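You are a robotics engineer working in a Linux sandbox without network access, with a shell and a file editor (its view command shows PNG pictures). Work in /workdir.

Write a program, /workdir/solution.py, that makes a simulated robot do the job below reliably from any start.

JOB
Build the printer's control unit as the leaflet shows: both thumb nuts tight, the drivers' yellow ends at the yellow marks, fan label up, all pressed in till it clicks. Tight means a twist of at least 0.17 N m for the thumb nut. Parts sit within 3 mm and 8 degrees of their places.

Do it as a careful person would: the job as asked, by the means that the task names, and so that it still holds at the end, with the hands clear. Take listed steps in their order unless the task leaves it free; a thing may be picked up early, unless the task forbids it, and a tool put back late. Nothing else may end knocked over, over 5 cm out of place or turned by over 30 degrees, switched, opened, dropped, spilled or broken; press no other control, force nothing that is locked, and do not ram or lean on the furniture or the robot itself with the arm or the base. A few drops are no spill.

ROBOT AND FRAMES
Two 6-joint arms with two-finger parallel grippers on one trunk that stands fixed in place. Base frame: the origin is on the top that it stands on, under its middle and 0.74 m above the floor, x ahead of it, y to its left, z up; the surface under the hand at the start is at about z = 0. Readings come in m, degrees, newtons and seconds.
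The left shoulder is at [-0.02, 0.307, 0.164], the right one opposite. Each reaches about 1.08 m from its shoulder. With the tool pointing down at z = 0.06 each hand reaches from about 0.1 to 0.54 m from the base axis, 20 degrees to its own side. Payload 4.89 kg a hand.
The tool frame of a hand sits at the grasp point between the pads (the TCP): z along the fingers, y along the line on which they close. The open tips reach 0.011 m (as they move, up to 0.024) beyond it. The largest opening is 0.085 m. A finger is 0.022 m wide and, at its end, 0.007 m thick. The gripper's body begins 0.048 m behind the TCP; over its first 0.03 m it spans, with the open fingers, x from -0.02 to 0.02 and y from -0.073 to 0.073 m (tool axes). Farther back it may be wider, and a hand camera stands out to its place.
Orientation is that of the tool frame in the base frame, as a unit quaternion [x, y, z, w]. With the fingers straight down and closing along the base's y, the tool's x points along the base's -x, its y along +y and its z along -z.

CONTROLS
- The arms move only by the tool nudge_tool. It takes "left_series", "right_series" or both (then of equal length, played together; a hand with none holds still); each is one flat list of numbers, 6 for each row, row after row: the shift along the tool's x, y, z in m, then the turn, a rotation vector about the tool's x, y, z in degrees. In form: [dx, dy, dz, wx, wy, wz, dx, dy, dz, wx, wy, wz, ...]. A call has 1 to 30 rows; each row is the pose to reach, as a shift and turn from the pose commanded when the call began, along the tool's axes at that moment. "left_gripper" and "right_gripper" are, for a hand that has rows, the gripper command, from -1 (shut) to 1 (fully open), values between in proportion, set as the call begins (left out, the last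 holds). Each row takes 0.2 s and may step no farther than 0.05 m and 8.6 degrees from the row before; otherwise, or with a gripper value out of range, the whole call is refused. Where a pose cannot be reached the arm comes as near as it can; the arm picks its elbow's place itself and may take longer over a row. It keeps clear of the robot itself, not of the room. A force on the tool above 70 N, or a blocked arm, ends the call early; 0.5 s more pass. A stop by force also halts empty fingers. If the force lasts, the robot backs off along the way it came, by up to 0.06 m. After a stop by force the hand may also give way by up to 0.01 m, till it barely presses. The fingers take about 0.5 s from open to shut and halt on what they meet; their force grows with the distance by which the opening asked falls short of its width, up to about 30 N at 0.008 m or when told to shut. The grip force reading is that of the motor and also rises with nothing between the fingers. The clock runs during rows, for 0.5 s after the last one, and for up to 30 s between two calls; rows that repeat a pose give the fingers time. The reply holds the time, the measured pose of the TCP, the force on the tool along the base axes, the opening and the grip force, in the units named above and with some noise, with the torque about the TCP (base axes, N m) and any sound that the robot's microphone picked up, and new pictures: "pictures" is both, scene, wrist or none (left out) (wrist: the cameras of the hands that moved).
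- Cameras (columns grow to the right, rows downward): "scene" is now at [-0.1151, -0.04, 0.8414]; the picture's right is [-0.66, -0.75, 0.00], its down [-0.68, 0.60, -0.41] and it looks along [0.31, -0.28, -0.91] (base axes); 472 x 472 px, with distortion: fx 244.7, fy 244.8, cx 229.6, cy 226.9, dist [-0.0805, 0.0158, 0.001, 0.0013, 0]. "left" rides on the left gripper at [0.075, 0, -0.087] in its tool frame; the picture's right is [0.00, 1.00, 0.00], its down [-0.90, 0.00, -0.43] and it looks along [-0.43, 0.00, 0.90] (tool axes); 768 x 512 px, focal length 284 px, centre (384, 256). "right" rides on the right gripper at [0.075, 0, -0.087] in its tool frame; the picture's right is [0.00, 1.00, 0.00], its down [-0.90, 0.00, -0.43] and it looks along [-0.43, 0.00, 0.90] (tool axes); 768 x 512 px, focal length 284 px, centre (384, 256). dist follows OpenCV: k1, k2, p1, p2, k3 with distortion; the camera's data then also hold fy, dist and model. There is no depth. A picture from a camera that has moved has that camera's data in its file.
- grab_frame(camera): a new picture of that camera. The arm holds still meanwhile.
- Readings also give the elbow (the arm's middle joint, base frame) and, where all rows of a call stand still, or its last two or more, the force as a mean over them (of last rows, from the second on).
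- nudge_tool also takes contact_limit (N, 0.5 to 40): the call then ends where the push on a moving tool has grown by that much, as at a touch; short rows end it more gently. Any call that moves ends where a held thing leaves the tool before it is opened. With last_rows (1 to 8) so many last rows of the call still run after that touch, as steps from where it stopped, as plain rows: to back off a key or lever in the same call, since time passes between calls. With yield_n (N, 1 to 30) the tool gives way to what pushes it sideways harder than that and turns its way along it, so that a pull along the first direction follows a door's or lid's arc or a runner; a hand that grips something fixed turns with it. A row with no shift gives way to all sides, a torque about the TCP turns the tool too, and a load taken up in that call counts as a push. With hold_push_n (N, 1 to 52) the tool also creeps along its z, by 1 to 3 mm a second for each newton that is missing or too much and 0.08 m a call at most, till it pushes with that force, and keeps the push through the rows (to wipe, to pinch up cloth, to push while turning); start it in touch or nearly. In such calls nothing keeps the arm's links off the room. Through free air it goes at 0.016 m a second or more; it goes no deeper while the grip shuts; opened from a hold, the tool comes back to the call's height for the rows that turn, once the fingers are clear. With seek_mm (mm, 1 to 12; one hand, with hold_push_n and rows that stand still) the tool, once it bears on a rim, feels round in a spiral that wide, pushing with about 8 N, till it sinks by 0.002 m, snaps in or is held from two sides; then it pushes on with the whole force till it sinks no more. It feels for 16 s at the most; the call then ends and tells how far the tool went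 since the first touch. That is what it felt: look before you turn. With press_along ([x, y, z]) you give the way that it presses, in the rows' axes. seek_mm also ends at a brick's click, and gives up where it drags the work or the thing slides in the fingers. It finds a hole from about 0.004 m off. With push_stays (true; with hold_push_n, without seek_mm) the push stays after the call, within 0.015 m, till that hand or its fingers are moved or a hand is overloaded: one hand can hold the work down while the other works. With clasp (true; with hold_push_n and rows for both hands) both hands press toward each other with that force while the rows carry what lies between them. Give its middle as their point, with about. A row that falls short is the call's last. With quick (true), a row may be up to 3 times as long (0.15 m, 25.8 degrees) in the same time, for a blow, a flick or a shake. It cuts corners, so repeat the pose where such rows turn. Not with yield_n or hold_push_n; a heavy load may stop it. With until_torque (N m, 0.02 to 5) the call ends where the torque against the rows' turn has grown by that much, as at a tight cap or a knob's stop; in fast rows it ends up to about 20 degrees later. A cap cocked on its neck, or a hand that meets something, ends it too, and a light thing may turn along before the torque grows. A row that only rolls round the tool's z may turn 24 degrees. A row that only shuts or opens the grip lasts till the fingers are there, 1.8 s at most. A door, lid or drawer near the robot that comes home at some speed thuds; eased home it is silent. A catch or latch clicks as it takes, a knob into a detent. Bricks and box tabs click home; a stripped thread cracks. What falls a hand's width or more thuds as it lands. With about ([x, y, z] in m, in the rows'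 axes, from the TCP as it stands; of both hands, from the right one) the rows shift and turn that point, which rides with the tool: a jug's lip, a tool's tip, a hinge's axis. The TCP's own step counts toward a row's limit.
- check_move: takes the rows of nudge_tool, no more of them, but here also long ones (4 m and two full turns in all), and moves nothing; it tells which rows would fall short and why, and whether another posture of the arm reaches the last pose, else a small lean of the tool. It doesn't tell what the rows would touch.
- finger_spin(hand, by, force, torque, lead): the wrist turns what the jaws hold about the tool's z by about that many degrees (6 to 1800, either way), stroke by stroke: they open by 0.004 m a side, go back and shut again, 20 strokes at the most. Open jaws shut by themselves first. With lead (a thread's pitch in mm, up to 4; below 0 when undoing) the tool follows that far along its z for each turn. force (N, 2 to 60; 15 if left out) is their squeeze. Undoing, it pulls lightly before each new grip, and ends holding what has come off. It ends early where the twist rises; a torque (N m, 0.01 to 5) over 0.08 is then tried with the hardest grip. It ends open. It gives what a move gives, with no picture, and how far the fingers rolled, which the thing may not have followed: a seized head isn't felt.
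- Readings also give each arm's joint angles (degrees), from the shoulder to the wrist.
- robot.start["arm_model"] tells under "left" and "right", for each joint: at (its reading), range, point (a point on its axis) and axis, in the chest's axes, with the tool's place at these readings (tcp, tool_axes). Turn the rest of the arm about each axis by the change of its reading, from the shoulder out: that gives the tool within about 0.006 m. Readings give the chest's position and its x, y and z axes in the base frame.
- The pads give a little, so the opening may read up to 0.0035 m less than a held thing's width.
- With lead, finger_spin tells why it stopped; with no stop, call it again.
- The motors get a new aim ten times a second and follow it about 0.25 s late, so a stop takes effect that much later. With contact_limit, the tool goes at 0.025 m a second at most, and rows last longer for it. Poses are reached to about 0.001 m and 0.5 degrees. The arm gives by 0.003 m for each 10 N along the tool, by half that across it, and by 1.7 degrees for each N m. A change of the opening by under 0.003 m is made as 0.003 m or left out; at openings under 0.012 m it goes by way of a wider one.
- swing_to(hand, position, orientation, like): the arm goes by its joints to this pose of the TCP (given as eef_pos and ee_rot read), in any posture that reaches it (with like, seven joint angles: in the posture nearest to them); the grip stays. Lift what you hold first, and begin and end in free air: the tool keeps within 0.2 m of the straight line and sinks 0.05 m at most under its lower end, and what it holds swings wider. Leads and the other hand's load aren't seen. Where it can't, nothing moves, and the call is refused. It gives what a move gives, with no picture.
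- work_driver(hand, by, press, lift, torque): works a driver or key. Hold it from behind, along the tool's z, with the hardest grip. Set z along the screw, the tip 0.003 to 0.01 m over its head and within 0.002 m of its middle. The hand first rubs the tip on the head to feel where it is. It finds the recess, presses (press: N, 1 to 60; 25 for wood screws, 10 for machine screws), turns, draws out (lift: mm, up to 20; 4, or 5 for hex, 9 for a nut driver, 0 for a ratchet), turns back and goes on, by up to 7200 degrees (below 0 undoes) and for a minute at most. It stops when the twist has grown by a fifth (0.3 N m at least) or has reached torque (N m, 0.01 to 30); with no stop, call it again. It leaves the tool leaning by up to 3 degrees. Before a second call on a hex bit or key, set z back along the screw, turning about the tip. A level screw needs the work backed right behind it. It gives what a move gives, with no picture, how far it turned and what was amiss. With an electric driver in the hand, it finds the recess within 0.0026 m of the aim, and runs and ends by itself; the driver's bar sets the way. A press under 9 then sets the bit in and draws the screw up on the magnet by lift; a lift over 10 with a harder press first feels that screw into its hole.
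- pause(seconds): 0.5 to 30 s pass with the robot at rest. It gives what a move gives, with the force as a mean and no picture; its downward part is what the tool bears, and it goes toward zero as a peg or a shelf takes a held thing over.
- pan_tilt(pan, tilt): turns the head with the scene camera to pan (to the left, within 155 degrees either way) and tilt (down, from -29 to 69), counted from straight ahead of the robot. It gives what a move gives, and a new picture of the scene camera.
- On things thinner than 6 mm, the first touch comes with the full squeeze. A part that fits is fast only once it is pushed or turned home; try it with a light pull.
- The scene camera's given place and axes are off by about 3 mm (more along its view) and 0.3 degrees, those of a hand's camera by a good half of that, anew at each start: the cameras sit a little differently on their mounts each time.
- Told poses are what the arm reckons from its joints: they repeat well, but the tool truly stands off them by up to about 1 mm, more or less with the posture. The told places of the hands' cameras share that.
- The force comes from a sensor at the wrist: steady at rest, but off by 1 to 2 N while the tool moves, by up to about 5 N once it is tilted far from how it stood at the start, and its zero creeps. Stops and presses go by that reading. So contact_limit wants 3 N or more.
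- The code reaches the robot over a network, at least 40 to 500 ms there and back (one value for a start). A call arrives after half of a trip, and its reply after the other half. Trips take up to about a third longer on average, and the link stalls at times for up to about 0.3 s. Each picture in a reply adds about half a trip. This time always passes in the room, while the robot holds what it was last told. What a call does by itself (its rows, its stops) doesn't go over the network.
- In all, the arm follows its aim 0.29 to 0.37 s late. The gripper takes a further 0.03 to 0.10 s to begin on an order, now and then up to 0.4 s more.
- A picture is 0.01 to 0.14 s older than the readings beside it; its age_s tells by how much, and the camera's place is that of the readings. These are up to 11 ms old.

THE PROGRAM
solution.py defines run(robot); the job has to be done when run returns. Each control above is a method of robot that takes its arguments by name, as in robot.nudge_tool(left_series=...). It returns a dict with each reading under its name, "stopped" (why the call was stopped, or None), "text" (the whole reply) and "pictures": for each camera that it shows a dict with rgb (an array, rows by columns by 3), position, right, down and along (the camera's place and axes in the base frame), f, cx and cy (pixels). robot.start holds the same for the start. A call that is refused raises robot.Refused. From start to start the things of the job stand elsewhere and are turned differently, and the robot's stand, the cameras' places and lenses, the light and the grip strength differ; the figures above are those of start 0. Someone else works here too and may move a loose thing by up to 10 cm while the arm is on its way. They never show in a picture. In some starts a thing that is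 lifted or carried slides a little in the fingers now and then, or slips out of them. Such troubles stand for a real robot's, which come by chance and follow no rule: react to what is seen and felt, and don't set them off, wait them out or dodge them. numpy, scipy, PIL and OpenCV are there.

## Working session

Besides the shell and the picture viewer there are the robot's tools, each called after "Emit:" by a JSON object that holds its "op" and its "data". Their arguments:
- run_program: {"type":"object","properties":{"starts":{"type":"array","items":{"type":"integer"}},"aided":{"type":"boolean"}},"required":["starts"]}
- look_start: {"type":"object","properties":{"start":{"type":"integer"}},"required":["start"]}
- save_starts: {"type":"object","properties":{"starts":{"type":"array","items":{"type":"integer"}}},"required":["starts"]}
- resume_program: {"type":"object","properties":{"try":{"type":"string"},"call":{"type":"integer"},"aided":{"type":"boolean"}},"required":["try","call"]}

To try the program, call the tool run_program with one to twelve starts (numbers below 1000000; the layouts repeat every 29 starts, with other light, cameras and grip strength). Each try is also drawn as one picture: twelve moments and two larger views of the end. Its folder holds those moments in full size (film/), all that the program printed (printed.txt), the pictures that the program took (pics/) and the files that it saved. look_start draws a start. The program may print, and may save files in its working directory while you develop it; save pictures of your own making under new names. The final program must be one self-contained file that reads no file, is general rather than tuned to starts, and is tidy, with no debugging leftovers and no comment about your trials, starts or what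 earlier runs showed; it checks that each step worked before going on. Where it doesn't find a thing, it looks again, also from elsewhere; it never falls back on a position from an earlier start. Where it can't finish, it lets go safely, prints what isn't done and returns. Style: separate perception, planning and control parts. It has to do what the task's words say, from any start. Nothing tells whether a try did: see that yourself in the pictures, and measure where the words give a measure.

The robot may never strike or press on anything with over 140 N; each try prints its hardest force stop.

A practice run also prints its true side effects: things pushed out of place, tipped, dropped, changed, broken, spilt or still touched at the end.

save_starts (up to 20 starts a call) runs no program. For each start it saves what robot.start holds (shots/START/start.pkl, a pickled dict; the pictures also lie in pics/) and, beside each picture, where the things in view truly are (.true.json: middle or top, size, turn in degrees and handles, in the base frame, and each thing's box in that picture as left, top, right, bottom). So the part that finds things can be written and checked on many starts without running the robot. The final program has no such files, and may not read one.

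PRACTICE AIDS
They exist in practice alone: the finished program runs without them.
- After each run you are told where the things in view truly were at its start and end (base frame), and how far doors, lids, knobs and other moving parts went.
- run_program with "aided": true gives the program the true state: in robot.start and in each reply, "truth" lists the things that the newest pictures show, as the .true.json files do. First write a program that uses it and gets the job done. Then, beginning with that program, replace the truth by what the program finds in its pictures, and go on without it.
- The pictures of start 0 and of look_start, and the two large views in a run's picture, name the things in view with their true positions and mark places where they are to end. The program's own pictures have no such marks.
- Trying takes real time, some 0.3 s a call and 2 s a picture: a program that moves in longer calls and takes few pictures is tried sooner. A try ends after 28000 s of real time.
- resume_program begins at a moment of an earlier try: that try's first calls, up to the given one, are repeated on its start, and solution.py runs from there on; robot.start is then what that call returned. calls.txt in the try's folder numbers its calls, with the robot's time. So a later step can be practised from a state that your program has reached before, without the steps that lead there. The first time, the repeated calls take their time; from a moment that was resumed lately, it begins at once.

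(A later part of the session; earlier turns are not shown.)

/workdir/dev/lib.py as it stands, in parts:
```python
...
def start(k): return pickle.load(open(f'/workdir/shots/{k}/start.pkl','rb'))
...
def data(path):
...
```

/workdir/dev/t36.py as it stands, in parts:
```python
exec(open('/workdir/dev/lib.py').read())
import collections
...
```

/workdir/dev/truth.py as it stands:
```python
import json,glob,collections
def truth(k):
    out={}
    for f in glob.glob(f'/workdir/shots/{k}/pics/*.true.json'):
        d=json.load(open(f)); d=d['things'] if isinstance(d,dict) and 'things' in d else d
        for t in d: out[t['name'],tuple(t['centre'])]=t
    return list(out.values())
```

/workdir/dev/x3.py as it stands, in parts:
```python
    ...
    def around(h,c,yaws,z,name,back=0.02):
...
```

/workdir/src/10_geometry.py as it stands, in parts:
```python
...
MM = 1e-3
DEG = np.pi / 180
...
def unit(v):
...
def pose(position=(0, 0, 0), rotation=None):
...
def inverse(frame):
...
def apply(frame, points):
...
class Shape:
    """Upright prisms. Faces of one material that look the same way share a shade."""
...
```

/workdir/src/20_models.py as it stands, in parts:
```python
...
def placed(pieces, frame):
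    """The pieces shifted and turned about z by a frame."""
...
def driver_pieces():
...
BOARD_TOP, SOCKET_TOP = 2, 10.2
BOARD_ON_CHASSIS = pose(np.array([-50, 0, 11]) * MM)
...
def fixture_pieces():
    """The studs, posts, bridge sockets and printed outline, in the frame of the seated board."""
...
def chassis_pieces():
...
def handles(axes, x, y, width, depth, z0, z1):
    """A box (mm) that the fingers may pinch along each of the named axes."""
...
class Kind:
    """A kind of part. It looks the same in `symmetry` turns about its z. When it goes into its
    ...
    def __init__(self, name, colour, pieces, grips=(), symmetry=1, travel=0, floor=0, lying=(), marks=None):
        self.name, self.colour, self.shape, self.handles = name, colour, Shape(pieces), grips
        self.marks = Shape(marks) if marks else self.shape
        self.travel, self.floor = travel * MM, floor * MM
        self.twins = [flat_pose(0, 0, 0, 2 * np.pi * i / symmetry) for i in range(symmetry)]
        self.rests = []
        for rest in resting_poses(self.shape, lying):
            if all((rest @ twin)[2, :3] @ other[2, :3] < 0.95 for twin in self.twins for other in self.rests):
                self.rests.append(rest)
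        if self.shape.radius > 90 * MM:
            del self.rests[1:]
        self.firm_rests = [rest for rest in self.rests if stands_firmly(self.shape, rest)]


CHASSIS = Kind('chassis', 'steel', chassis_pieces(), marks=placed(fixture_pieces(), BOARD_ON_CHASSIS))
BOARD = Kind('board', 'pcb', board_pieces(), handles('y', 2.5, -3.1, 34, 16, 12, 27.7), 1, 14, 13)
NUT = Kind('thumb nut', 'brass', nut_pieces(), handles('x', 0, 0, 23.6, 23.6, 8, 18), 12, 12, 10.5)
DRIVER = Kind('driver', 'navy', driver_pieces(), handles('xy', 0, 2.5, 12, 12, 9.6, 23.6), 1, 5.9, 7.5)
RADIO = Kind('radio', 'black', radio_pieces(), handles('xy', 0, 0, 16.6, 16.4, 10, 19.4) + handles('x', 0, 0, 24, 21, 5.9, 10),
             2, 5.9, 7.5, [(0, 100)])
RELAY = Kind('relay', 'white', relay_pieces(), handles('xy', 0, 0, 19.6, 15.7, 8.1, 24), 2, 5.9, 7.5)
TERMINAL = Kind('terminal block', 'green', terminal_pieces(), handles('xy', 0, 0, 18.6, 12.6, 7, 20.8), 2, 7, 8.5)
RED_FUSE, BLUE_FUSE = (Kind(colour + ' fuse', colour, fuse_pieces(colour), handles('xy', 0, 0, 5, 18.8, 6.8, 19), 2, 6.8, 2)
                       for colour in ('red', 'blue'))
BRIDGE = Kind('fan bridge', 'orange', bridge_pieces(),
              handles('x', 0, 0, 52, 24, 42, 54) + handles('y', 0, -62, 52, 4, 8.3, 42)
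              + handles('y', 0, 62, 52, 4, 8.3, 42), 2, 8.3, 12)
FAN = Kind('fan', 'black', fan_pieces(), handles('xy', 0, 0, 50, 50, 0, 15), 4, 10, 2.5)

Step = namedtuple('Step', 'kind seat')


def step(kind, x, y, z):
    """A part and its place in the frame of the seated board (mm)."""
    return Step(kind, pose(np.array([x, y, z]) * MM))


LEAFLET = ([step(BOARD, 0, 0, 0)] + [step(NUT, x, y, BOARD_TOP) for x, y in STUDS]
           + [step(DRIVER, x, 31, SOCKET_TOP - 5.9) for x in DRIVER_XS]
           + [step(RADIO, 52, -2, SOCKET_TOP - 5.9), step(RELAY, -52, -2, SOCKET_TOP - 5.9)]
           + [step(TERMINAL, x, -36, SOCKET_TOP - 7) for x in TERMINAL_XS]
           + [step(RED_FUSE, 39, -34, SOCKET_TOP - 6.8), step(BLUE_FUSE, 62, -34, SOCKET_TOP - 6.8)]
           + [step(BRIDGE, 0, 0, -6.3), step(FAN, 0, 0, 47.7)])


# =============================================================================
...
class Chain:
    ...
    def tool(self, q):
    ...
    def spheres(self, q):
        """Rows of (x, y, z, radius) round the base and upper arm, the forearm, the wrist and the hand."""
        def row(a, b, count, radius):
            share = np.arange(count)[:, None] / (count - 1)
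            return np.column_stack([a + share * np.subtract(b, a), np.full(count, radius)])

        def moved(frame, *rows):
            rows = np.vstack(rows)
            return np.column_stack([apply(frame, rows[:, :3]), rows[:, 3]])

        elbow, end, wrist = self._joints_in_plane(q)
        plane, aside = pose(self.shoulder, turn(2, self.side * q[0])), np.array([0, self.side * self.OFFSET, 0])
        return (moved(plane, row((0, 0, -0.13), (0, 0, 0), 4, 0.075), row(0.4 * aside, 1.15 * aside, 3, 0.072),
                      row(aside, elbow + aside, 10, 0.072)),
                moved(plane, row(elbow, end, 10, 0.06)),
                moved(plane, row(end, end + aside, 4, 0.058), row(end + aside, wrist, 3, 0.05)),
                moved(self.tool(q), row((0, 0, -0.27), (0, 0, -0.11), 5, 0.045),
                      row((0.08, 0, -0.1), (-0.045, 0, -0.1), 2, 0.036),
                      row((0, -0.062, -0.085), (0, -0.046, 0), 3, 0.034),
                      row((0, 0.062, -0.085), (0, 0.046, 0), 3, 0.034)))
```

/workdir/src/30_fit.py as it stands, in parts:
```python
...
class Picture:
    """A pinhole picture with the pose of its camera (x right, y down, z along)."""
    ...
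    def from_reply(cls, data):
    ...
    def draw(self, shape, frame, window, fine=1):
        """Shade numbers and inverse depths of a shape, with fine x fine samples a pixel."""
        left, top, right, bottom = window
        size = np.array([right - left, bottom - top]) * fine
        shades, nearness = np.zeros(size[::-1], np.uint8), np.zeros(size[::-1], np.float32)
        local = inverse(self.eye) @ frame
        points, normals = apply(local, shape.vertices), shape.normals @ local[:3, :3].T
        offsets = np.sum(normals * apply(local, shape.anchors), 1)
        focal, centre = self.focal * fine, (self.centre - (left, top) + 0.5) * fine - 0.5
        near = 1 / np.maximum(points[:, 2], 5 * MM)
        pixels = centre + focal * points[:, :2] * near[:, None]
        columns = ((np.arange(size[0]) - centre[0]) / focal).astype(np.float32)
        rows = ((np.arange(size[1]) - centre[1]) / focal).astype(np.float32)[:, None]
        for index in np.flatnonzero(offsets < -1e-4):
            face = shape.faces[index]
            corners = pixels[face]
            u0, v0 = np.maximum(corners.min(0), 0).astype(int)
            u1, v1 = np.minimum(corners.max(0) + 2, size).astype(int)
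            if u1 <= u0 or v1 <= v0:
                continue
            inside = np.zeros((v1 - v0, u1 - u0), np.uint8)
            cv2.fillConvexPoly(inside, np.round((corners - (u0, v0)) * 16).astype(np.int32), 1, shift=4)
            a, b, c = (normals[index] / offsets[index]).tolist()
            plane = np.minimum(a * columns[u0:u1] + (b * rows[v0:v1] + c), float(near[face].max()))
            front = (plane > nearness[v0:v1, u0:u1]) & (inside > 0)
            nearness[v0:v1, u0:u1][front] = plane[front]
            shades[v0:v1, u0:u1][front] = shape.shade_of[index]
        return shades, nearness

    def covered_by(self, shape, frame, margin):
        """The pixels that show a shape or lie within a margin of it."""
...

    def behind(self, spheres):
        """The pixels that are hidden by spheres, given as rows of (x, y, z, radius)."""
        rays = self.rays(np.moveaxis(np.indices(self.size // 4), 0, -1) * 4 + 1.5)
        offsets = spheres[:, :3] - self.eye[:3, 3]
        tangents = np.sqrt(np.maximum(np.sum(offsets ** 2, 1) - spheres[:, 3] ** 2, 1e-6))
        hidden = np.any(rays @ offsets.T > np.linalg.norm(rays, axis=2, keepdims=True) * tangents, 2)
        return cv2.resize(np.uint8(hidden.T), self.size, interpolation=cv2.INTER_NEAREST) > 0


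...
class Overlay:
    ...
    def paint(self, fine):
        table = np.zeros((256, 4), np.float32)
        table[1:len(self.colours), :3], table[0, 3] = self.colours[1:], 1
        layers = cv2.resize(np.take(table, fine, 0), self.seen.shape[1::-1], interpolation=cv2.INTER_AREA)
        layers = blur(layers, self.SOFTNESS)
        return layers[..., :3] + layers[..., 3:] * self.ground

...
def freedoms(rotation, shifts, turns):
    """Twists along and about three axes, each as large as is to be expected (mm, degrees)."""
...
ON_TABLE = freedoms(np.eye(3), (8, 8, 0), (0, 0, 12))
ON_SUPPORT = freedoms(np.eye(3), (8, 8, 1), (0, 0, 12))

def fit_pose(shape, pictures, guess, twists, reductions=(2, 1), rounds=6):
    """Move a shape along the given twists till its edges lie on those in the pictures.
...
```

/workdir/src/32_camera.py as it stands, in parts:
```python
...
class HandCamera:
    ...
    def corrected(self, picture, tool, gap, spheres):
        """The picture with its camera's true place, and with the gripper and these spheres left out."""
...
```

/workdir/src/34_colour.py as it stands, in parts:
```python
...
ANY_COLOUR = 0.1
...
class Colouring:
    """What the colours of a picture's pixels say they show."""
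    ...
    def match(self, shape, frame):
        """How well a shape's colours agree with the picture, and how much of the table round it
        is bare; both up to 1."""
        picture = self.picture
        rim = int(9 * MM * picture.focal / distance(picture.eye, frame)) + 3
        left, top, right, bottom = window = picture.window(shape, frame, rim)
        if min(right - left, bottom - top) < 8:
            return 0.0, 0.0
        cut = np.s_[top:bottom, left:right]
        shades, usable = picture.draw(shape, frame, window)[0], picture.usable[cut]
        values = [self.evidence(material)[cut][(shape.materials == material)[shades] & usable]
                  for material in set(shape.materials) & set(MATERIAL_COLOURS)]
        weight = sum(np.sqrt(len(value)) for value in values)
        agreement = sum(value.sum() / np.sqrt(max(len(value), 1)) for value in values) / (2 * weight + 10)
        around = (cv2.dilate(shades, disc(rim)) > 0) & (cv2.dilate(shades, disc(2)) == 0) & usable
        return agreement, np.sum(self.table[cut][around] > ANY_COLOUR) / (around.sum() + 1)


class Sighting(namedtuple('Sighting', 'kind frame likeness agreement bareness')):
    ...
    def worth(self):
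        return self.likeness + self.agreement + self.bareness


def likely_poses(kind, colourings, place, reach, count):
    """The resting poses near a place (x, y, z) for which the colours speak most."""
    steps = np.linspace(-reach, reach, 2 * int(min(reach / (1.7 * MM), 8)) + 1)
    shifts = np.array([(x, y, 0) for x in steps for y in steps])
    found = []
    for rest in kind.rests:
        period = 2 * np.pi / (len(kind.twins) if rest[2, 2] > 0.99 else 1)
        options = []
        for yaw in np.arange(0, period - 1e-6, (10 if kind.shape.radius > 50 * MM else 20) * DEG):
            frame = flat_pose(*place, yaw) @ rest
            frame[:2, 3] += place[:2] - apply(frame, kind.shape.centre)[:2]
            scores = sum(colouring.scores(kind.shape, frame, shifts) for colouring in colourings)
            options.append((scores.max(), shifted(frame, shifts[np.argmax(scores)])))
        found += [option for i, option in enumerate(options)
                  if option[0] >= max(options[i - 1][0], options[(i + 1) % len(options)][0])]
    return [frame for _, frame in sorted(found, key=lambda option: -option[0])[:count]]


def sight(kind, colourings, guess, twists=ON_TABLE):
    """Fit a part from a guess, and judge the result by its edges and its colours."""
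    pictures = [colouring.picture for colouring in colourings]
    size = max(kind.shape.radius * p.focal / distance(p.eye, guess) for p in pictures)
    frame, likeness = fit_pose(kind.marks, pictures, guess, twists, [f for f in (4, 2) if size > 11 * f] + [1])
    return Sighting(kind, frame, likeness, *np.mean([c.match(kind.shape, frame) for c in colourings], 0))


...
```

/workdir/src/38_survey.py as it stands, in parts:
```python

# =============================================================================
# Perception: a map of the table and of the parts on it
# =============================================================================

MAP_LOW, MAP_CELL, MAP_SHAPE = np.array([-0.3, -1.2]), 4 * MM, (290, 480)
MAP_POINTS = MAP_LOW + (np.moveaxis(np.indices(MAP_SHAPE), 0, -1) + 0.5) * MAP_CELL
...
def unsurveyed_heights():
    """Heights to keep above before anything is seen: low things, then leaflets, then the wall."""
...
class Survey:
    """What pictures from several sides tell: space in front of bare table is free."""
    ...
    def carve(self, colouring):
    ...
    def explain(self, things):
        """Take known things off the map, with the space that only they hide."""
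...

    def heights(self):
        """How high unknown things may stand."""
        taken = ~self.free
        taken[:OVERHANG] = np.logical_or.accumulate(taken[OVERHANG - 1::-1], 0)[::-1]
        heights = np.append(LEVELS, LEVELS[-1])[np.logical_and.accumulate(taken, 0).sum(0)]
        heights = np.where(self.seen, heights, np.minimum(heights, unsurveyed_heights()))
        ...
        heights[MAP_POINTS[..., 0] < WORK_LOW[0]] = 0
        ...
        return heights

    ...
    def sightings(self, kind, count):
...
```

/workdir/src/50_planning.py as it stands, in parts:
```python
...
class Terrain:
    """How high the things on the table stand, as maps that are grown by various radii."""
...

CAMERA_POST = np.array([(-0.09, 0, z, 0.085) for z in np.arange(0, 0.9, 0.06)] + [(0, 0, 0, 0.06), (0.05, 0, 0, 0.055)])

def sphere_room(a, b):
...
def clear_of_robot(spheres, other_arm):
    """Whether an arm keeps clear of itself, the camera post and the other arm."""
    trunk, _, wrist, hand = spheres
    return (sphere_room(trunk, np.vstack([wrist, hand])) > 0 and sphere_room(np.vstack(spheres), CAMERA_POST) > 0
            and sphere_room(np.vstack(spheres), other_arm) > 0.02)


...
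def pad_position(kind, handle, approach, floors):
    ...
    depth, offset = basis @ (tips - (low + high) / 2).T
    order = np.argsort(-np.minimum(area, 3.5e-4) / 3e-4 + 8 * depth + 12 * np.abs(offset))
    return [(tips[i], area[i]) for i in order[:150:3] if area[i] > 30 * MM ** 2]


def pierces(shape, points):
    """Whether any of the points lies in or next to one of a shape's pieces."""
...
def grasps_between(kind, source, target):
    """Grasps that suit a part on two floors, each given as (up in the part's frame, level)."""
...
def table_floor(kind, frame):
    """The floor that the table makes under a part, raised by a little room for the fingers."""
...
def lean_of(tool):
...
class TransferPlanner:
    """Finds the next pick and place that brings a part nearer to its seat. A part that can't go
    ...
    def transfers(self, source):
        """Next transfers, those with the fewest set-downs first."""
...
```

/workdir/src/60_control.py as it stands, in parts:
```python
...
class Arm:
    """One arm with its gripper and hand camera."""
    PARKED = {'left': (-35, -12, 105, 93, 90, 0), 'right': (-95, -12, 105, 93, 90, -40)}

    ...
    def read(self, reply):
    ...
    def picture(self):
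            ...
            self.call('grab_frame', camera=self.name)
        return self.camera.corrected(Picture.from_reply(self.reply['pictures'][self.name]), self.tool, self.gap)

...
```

View /workdir/v/a.png

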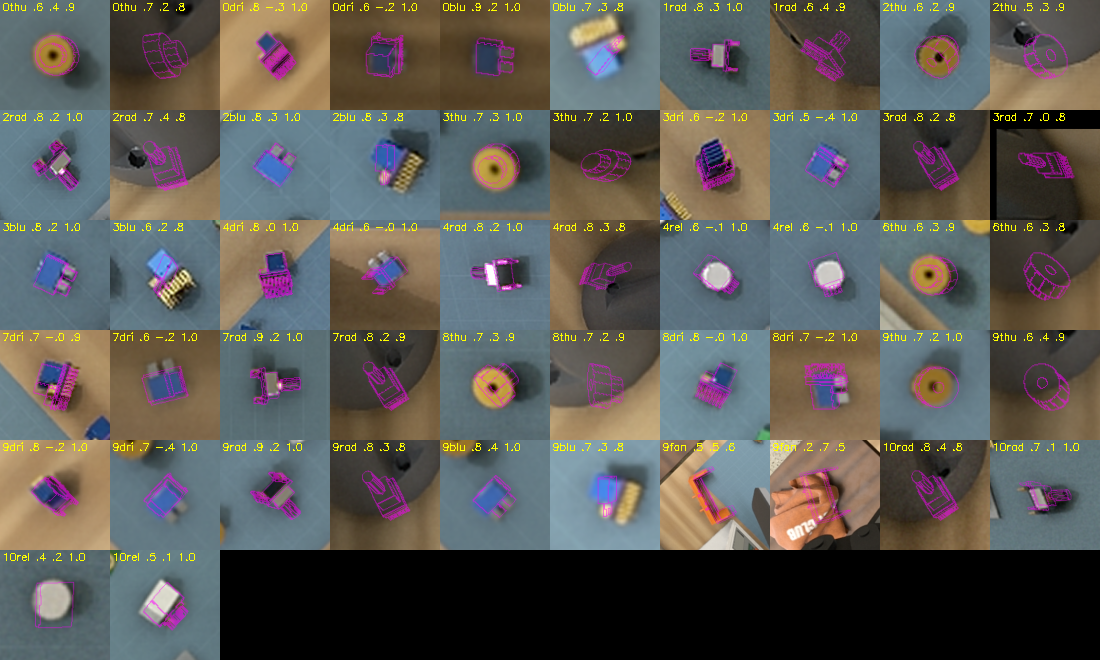

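```bash
cd /workdir && python - <<'E'
p='/workdir/src/30_fit.py'; s=open(p).read()
s=s.replace("np.zeros(size[::-1], np.uint8), np.zeros(size[::-1], np.float32)","np.zeros(size[::-1], np.uint16), np.zeros(size[::-1], np.float32)")
s=s.replace("""        table = np.zeros((256, 4), np.float32)
        table[1:len(self.colours), :3], table[0, 3] = self.colours[1:], 1""","""        table = np.zeros((len(self.colours), 4), np.float32)
        table[1:, :3], table[0, 3] = self.colours[1:], 1""")
s=s.replace("""ON_SUPPORT = freedoms(np.eye(3), (8, 8, 1), (0, 0, 12))""","""ON_SUPPORT = freedoms(np.eye(3), (8, 8, 1.5), (0.15, 0.15, 12))""")
s=s.replace('''    def behind(self''','''    def without(self, shape, frame):
        """The picture with a shape left out."""
        picture = Picture(self.rgb, self.eye, self.focal, self.centre, self.usable & ~self.covered_by(shape, frame, 4))
        picture.balance = self.balance
        return picture

    def behind(self''')
open(p,'w').write(s)

p='/workdir/src/34_colour.py'; s=open(p).read()
s=s.replace("""        return agreement, np.sum(self.table[cut][around] > ANY_COLOUR) / (around.sum() + 1)""","""        shown = min(1.3 * np.sum(usable & (shades > 0)) / (np.sum(shades > 0) + 1), 1)
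        return shown * agreement, shown * np.sum(self.table[cut][around] > ANY_COLOUR) / (around.sum() + 1)""")
s=s.replace("def sight(kind, colourings, guess, twists=ON_TABLE):","def sight(kind, colourings, guess):")
s=s.replace("""    frame, likeness = fit_pose(kind.marks,""","""    twists = ON_SUPPORT if kind.is_large else ON_TABLE
    frame, likeness = fit_pose(kind.marks,""")
s=s.replace("(10 if kind.shape.radius > 50 * MM else 20)","(10 if kind.is_large else 20)")
open(p,'w').write(s)

p='/workdir/src/20_models.py'; s=open(p).read()
s=s.replace("""        self.marks = Shape(marks) if marks else self.shape
""","""        self.marks, self.is_large = Shape(marks) if marks else self.shape, self.shape.radius > 50 * MM
""")
s=s.replace("CHASSIS = Kind('chassis', 'steel', chassis_pieces(), marks=placed(fixture_pieces(), BOARD_ON_CHASSIS))\n","")
s=s.replace('''

# =============================================================================
# The robot: gripper''','''

def unit_kind(steps):
    """The chassis with the parts of these steps on it."""
    parts = [piece for step in steps for piece in placed(step.kind.shape.pieces, step.seat)
             if step.kind is BOARD or piece.z1 > (SOCKET_TOP + 0.1) * MM]
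    marks = [piece for piece in fixture_pieces() if not (parts and piece.material == 'steel line')] + parts
    return Kind('chassis', 'steel', chassis_pieces() + placed(parts, BOARD_ON_CHASSIS),
                marks=placed(marks, BOARD_ON_CHASSIS))


# =============================================================================
# The robot: gripper''')
s=s.replace("row((0, 0, -0.13), (0, 0, 0), 4, 0.075)","row((0, 0, -0.16), (0, 0, 0), 5, 0.078)")
s=s.replace("row((0.08, 0, -0.1), (-0.045, 0, -0.1), 2, 0.036),","[(0.08, 0, -0.1, 0.048), (-0.045, 0, -0.1, 0.036)],")
open(p,'w').write(s)

p='/workdir/src/50_planning.py'; s=open(p).read()
s=s.replace('''    """Whether an arm keeps clear of itself, the camera post and the other arm."""
    trunk, _, wrist, hand = spheres
    return (sphere_room(trunk, np.vstack([wrist, hand])) > 0 and sphere_room(np.vstack(spheres), CAMERA_POST) > 0
            and sphere_room(np.vstack(spheres), other_arm) > 0.02)''','''    """Whether an arm keeps clear of itself, the camera post, the other arm and the side wall."""
    (trunk, _, wrist, hand), arm = spheres, np.vstack(spheres)
    return (np.max(arm[:, 1] + arm[:, 3]) < SIDE_WALL and sphere_room(trunk, np.vstack([wrist, hand])) > 0
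            and sphere_room(arm, CAMERA_POST) > 0 and sphere_room(arm, other_arm) > 0.02)''')
s=s.replace("CAMERA_POST = np.array(","SIDE_WALL = 0.615\nCAMERA_POST = np.array(")
open(p,'w').write(s)

p='/workdir/src/60_control.py'; s=open(p).read()
s=s.replace("'left': (-35, -12, 105, 93, 90, 0)","'left': (-8, -25, 115, 90, 90, 0)")
s=s.replace("""        return self.camera.corrected(Picture.from_reply(self.reply['pictures'][self.name]), self.tool, self.gap)""","""        spheres = np.vstack([*self.chain.spheres(self.joints)[:3], self.other.spheres()])
        picture = Picture.from_reply(self.reply['pictures'][self.name])
        return self.camera.corrected(picture, self.tool, self.gap, spheres + (0, 0, 0, 6 * MM))""")
open(p,'w').write(s)
p='/workdir/dev/lib.py'; s=open(p).read()
s=s.replace("KINDS={","CHASSIS=unit_kind([])\nKINDS={")
open(p,'w').write(s)
E
cat > src/40_scene.py <<'E'


class Thing:
    def __init__(self, kind, frame):
        self.kind, self.frame = kind, frame

    @property
    def centre(self):
        return apply(self.frame, self.kind.shape.centre)


def is_convincing(sighting):
    return sighting.likeness > (0.4 if sighting.kind.is_large else 0.55) and sighting.agreement > 0 and sighting.worth > 1.6


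class Scene:
    """What is known of the table: the unit as far as it is built, loose parts and other things."""

    def __init__(self):
        self.survey, self.clutter = None, unsurveyed_heights()
        self.unit, self.done, self.loose, self.guesses = None, [], [], {}

    def remap(self, pictures):
        """Start anew from pictures of the whole table; tells whether the chassis is in them."""
        self.survey, self.loose, self.guesses = Survey([Colouring(picture) for picture in pictures]), [], {}
        self.unit = None
        for kind in (unit_kind(self.done), BOARD, BRIDGE):
            best = next(iter(self.candidates(kind)), None)
            if best and best.worth > 1.9 - 0.3 * (self.unit is None):
                self.guesses[kind].remove(best)
                self.add(Thing(kind, best.frame))
        self.clutter = self.survey.heights()
        return self.unit is not None

    def candidates(self, kind):
        """Sightings from afar that haven't been looked at closely yet, the best first."""
        if kind not in self.guesses:
            wanted = kind not in KIT or sum(step.kind is kind for step in self.done) < KIT.count(kind)
            self.guesses[kind] = sorted(self.survey.sightings(kind, 10) if wanted else [], key=lambda s: -s.worth)
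        return [guess for guess in self.guesses[kind] if guess.worth > 1.1
                and self.survey.is_taken(apply(guess.frame, kind.shape.centre), kind.shape.radius / 2)]

    def add(self, thing):
        if thing.kind in KIT:
            self.loose.append(thing)
        else:
            self.unit = thing
        self.survey.explain([thing])
        self.clutter = self.survey.heights()

    def learn(self, picture):
        colouring = Colouring(picture)
        self.survey.carve(colouring)
        self.clutter = self.survey.heights()
        return colouring

    def seat(self, step):
        return self.unit.frame @ BOARD_ON_CHASSIS @ step.seat

    def tick_off(self, step):
        self.done.append(step)
        self.unit.kind = unit_kind(self.done)

    def terrain(self, without=None):
        things = self.loose + [self.unit] * (self.unit is not None)
        return Terrain(self.clutter, [thing for thing in things if thing is not without])

    def refit_unit(self, picture):
        """Fit the unit from where it was last seen; tells whether it is still about there."""
        frame, likeness = fit_pose(self.unit.kind.marks, [picture], self.unit.frame, ON_SUPPORT, (4, 2, 1), 5)
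        if likeness > 0.42:
            self.unit.frame = frame
        return likeness > 0.42


def fit_in_hand(kind, picture, tool, guess):
    """How a part sits in the tool frame; it can only slide and turn between the pads."""
    twists = freedoms(tool[:3, :3], (1.5, 0.3, 1.5), (0.5, 3, 0.5))
    frame, likeness = fit_pose(kind.marks, [picture], tool @ guess, twists, (4, 2, 1) if kind.is_large else (2, 1))
    return inverse(tool) @ frame, likeness
E
python - <<'E'
p='/workdir/src/38_survey.py'; s=open(p).read()
s=s.replace('''    def heights(self):''','''    def is_taken(self, point, radius):
        return np.any(~self.free[1] & (np.linalg.norm(MAP_POINTS - point[:2], axis=2) < radius))

    def heights(self):''')
open(p,'w').write(s)
p='/workdir/src/20_models.py'; s=open(p).read()
s=s.replace("step(FAN, 0, 0, 47.7)])\n","step(FAN, 0, 0, 47.7)])\nKIT = [step.kind for step in LEAFLET]\n")
s=s.replace('''Step = namedtuple('Step', 'kind seat')


def step(kind, x, y, z):
    """A part and its place in the frame of the seated board (mm)."""
    return Step(kind, pose(np.array([x, y, z]) * MM))
''','''
class Step:
    """A part and its place in the frame of the seated board (mm)."""

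    def __init__(self, kind, x, y, z):
        self.kind, self.seat = kind, pose(np.array([x, y, z]) * MM)
''')
a=s.index("LEAFLET = "); b=s.index("KIT = ")
s=s[:a]+s[a:b].replace("step(","Step(")+s[b:]
open(p,'w').write(s)
E
cat > dev/t37.py <<'E'
exec(open('/workdir/dev/lib.py').read())
class R:
    def __init__(s,k): s.start=start(k); s.Refused=Exception
for k in (0,1,3,2,7):
    r=R(k); arms={h:Arm(r,h) for h in('left','right')}; arms['left'].other=arms['right']; arms['right'].other=arms['left']
    a=arms['left']; print(k,'park y max',np.max(a.parked[:,1]+a.parked[:,3]).round(3),a.chain.tool(a.park_joints)[:3,3],clear_of_robot(a.chain.spheres(a.park_joints),a.other.parked),clear_of_robot(a.other.chain.spheres(a.other.park_joints),a.parked),a.chain.shoulder,a.other.chain.shoulder)
    t=time.time(); D=data(glob.glob(f'/workdir/runs/00[89]_start{k}/data.pkl')[0]); sc=Scene(); print(sc.remap([d[2] for d in D if d[0]=='survey']),[x.kind.name for x in sc.loose],round(time.time()-t,1))
    for st in LEAFLET[:1]+LEAFLET[2:4]+LEAFLET[7:11]+LEAFLET[13:]:
        while LEAFLET[len(sc.done)] is not st: sc.tick_off(LEAFLET[len(sc.done)])
        th=[x for x in sc.loose if x.kind is st.kind]
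        if not th:
            c=sc.candidates(st.kind)
            if not c: print('   none',st.kind.name); continue
            th=[Thing(st.kind,c[0].frame)]; sc.add(th[0])
        th=th[0]; t=time.time()
        P=TransferPlanner(list(arms.values()),sc.terrain(th),st.kind,sc.seat(st)); tr=next(P.transfers(th.frame),None)
        print('  ',st.kind.name,th.centre,th.frame[2,:3].round(1),tr and (tr.arm.name,tr.final,round(tr.short*1e3,1),'lean',round(lean_of(th.frame@tr.grasp.frame)/DEG),round(lean_of(tr.target@tr.grasp.frame)/DEG),'area',round(tr.grasp.area*1e6),round(tr.cost,2)),round(time.time()-t,1),flush=True)
        sc.loose.remove(th)
    if k==1: break
E
OMP_NUM_THREADS=1 timeout 500 python dev/t37.py
```

```text
0 park y max 0.51 [0.388 0.331 0.307] True True [0.06  0.42  0.164] [ 0.06  -0.42   0.164]
True ['board', 'fan bridge'] 18.9
   board [ 0.102 -0.224  0.015] [-0. -0.  1.] ('right', True, 0.0, 'lean', 35, 35, 'area', 248, np.float64(0.96)) 0.7
   thumb nut [ 0.502 -0.359  0.012] [0. 1. 0.] None 0.2
   driver [ 0.394 -0.727  0.007] [ 1.   0.  -0.1] None 0.4
   driver [ 0.343 -0.743  0.007] [ 1.   0.  -0.1] None 0.0
   radio [ 0.481 -0.183  0.009] [ 0.   1.  -0.2] ('left', False, 0.0, 'lean', 0, 0, 'area', 97, np.float64(2.02)) 0.6
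   relay [0.426 0.007 0.008] [0. 1. 0.] ('left', False, 0.0, 'lean', 0, 0, 'area', 229, np.float64(1.21)) 0.5
   terminal block [ 0.403 -0.794  0.006] [0. 1. 0.] ('right', True, 0.0, 'lean', 55, 35, 'area', 60, np.float64(1.41)) 0.1
   red fuse [ 0.43  -0.475  0.003] [1. 0. 0.] None 0.6
   blue fuse [ 0.627 -0.139  0.003] [1. 0. 0.] None 0.1
   fan bridge [ 0.463 -0.669  0.03 ] [-0.  0.  1.] ('right', True, 0.0, 'lean', 20, 20, 'area', 270, np.float64(0.58)) 0.1
   fan [ 0.444 -0.41   0.008] [0. 0. 1.] ('right', True, 0.0, 'lean', 0, 0, 'area', 297, np.float64(0.08)) 0.1
1 park y max 0.51 [0.388 0.331 0.307] True True [0.06  0.42  0.164] [ 0.06  -0.42   0.164]
True ['board', 'fan bridge'] 10.8
   board [0.182 0.227 0.011] [0. 0. 1.] ('left', True, 0.0, 'lean', 20, 20, 'area', 282, np.float64(0.58)) 0.0
   thumb nut [0.421 0.009 0.009] [ 0.  0. -1.] ('right', False, 0.0, 'lean', 41, 49, 'area', 80, np.float64(2.25)) 0.6
   driver [ 0.26  -0.31   0.007] [ 1.   0.  -0.1] ('right', True, 0.0, 'lean', 48, 49, 'area', 33, np.float64(1.96)) 0.0
   driver [ 0.311 -0.432  0.007] [ 1.   0.  -0.1] ('right', False, 0.0, 'lean', 48, 49, 'area', 33, np.float64(2.16)) 0.4
   radio [0.436 0.196 0.009] [ 0.   1.  -0.2] ('left', False, 0.0, 'lean', 0, 0, 'area', 97, np.float64(2.22)) 0.1
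   relay [0.32  0.309 0.008] [0. 1. 0.] ('left', True, 0.0, 'lean', 48, 42, 'area', 139, np.float64(1.25)) 0.0
   terminal block [ 0.347 -0.332  0.006] [0. 1. 0.] ('right', False, 0.0, 'lean', 48, 42, 'area', 117, np.float64(1.11)) 0.4
   red fuse [0.317 0.222 0.003] [1. 0. 0.] None 0.9
   blue fuse [ 0.437 -0.117  0.003] [1. 0. 0.] None 0.0
   fan bridge [ 0.513 -0.332  0.028] [ 1. -0.  0.] ('right', False, 0.0, 'lean', 0, 0, 'area', 377, np.float64(0.74)) 9.0
   fan [ 0.441 -0.21   0.008] [0. 0. 1.] ('right', True, 0.0, 'lean', 0, 0, 'area', 297, np.float64(0.09)) 0.1
```

```bash
cd /workdir && python - <<'E'
p='/workdir/src/20_models.py'; s=open(p).read()
s=s.replace("handles('xy', 0, 2.5, 12, 12, 9.6, 23.6), 1, 5.9, 7.5)","\n              handles('x', 0, 2.5, 12, 12, 9.6, 23.6) + handles('y', 0, 0, 15.2, 20.7, 5.9, 9.6), 1, 5.9, 7.5)").replace("driver_pieces(), \n","driver_pieces(),\n")
open(p,'w').write(s)
p='/workdir/src/50_planning.py'; s=open(p).read()
s=s.replace("if area[i] > 30 * MM ** 2]","if area[i] > min(30 * MM ** 2, 0.25 * np.prod(high - low))]")
open(p,'w').write(s)
p='/workdir/src/34_colour.py'; s=open(p).read()
s=s.replace("""        return self.likeness + self.agreement + self.bareness
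""","""        upside_down = self.frame[2, 2] < -0.5
        return self.likeness + self.agreement + self.bareness - 0.2 * upside_down
""")
open(p,'w').write(s)
E
cat > dev/t38.py <<'E'
exec(open('/workdir/dev/lib.py').read())
for k in (DRIVER,RADIO,RELAY,TERMINAL,RED_FUSE,BRIDGE,NUT,FAN,BOARD):
    src={DRIVER:4,RADIO:1,RELAY:2,TERMINAL:2,RED_FUSE:3,BRIDGE:3}.get(k,0); r=k.rests[src]
    for name,a,fl in (('lying->seat',r,((0,0,1),k.floor)),('lying->stand',r,table_floor(k,k.rests[0])),('lying->lying',r,table_floor(k,r)),('stand->seat',k.rests[0],((0,0,1),k.floor))):
        if src==0 and name!='stand->seat': continue
        G=grasps_between(k,table_floor(k,a),fl)
        print(k.name[:6],name,sorted({(round(g.width*1e3),round(lean_of(a@g.frame)/DEG),round(lean_of((r if name=='lying->lying' else np.eye(4))@g.frame)/DEG),round(g.area*1e6)) for g in G}))
E
python dev/t38.py
```

```text
driver lying->seat []
driver lying->stand []
driver lying->lying [(21, 0, 0, 52), (21, 20, 20, 41), (21, 20, 20, 42), (21, 35, 35, 38)]
driver stand->seat [(12, 0, 0, 154), (12, 20, 20, 132), (12, 35, 35, 124), (21, 0, 0, 33)]
radio lying->seat [(17, 44, 56, 52), (17, 58, 42, 43), (17, 65, 35, 44)]
radio lying->stand [(17, 44, 56, 52), (17, 58, 42, 43), (17, 65, 35, 44), (24, 44, 56, 47), (24, 51, 49, 45), (24, 58, 42, 49), (24, 65, 35, 56)]
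radio lying->lying [(17, 0, 0, 97), (17, 20, 20, 75), (17, 35, 35, 48), (24, 0, 0, 83), (24, 20, 20, 72), (24, 20, 20, 77), (24, 35, 35, 68), (24, 35, 35, 77)]
radio stand->seat [(16, 0, 0, 130), (16, 20, 20, 98), (16, 35, 35, 80), (17, 0, 0, 128), (17, 20, 20, 98), (17, 35, 35, 81), (24, 0, 0, 47)]
relay lying->seat [(20, 34, 56, 99), (20, 34, 56, 153), (20, 41, 49, 149), (20, 48, 42, 139), (20, 55, 35, 111), (20, 55, 35, 151), (20, 62, 28, 156)]
relay lying->stand [(20, 34, 56, 161), (20, 34, 56, 184), (20, 41, 49, 177), (20, 48, 42, 166), (20, 55, 35, 146), (20, 55, 35, 173), (20, 62, 28, 187)]
relay lying->lying [(20, 0, 0, 229), (20, 20, 20, 194), (20, 35, 35, 175)]
relay stand->seat [(16, 0, 0, 312), (16, 20, 20, 275), (16, 35, 35, 251), (20, 0, 0, 250), (20, 20, 20, 224), (20, 35, 35, 215)]
termin lying->seat [(19, 34, 56, 57), (19, 41, 49, 54), (19, 48, 42, 53), (19, 55, 35, 43), (19, 55, 35, 60), (19, 62, 28, 74)]
termin lying->stand [(19, 34, 56, 80), (19, 34, 56, 117), (19, 41, 49, 110), (19, 48, 42, 117), (19, 55, 35, 87), (19, 55, 35, 117), (19, 62, 28, 127)]
termin lying->lying [(19, 0, 0, 145), (19, 20, 20, 128), (19, 35, 35, 118)]
termin stand->seat [(13, 0, 0, 235), (13, 20, 20, 189), (13, 35, 35, 171), (19, 0, 0, 159), (19, 20, 20, 133), (19, 35, 35, 122)]
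red fu lying->seat []
red fu lying->stand []
red fu lying->lying [(19, 0, 0, 51), (19, 20, 20, 17)]
red fu stand->seat [(5, 0, 0, 229), (5, 20, 20, 228), (5, 35, 35, 220), (19, 0, 0, 61), (19, 20, 20, 61), (19, 35, 35, 60)]
fan br lying->seat [(4, 34, 56, 61), (4, 34, 56, 304), (4, 41, 49, 195), (4, 48, 42, 158), (4, 55, 35, 122), (4, 62, 28, 73)]
fan br lying->stand [(4, 34, 56, 365), (4, 41, 49, 353), (4, 48, 42, 304), (4, 55, 35, 195), (4, 62, 28, 146)]
fan br lying->lying [(4, 0, 0, 377), (4, 20, 20, 353), (4, 35, 35, 353), (4, 35, 35, 365)]
fan br stand->seat [(4, 20, 20, 73), (4, 35, 35, 122), (52, 0, 0, 264), (52, 20, 20, 270), (52, 35, 35, 278)]
thumb  stand->seat [(24, 0, 0, 159), (24, 20, 20, 107), (24, 35, 35, 77)]
fan stand->seat [(50, 0, 0, 297), (50, 20, 20, 234), (50, 35, 35, 193)]
board stand->seat [(16, 0, 0, 323), (16, 20, 20, 282), (16, 35, 35, 248)]
```

```bash
cd /workdir && python - <<'E'
p='/workdir/src/50_planning.py'; s=open(p).read()
a=s.index("    order = np.argsort(-np.minimum(area"); b=s.index("def pierces")
s=s[:a]+'''    ample = min(np.prod(high - low), 3.5e-4)
    order = np.argsort(-1.2 * np.minimum(area / ample, 1) + 8 * depth + 12 * np.abs(offset))
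    return [(tips[i], area[i]) for i in order[:150:3] if area[i] > min(30 * MM ** 2, 0.2 * ample)]


'''+s[b:]
open(p,'w').write(s)
E
python dev/t38.py | grep -E "driver|red fu"
```

```text
driver lying->seat []
driver lying->stand [(21, 41, 56, 12), (21, 41, 56, 26), (21, 48, 49, 23), (21, 55, 42, 18), (21, 55, 42, 23), (21, 62, 35, 26)]
driver lying->lying [(21, 0, 0, 52), (21, 20, 20, 51), (21, 35, 35, 52)]
driver stand->seat [(12, 0, 0, 154), (12, 20, 20, 138), (12, 35, 35, 128), (21, 0, 0, 33), (21, 20, 20, 14)]
red fu lying->seat [(19, 34, 56, 24), (19, 41, 49, 22), (19, 48, 42, 25), (19, 55, 35, 27), (19, 62, 28, 34)]
red fu lying->stand [(19, 34, 56, 24), (19, 41, 49, 24), (19, 48, 42, 25), (19, 55, 35, 27), (19, 62, 28, 34)]
red fu lying->lying [(19, 0, 0, 51), (19, 20, 20, 37), (19, 35, 35, 28)]
red fu stand->seat [(5, 0, 0, 229), (5, 20, 20, 229), (5, 35, 35, 220), (19, 0, 0, 61), (19, 20, 20, 61), (19, 35, 35, 61)]
```

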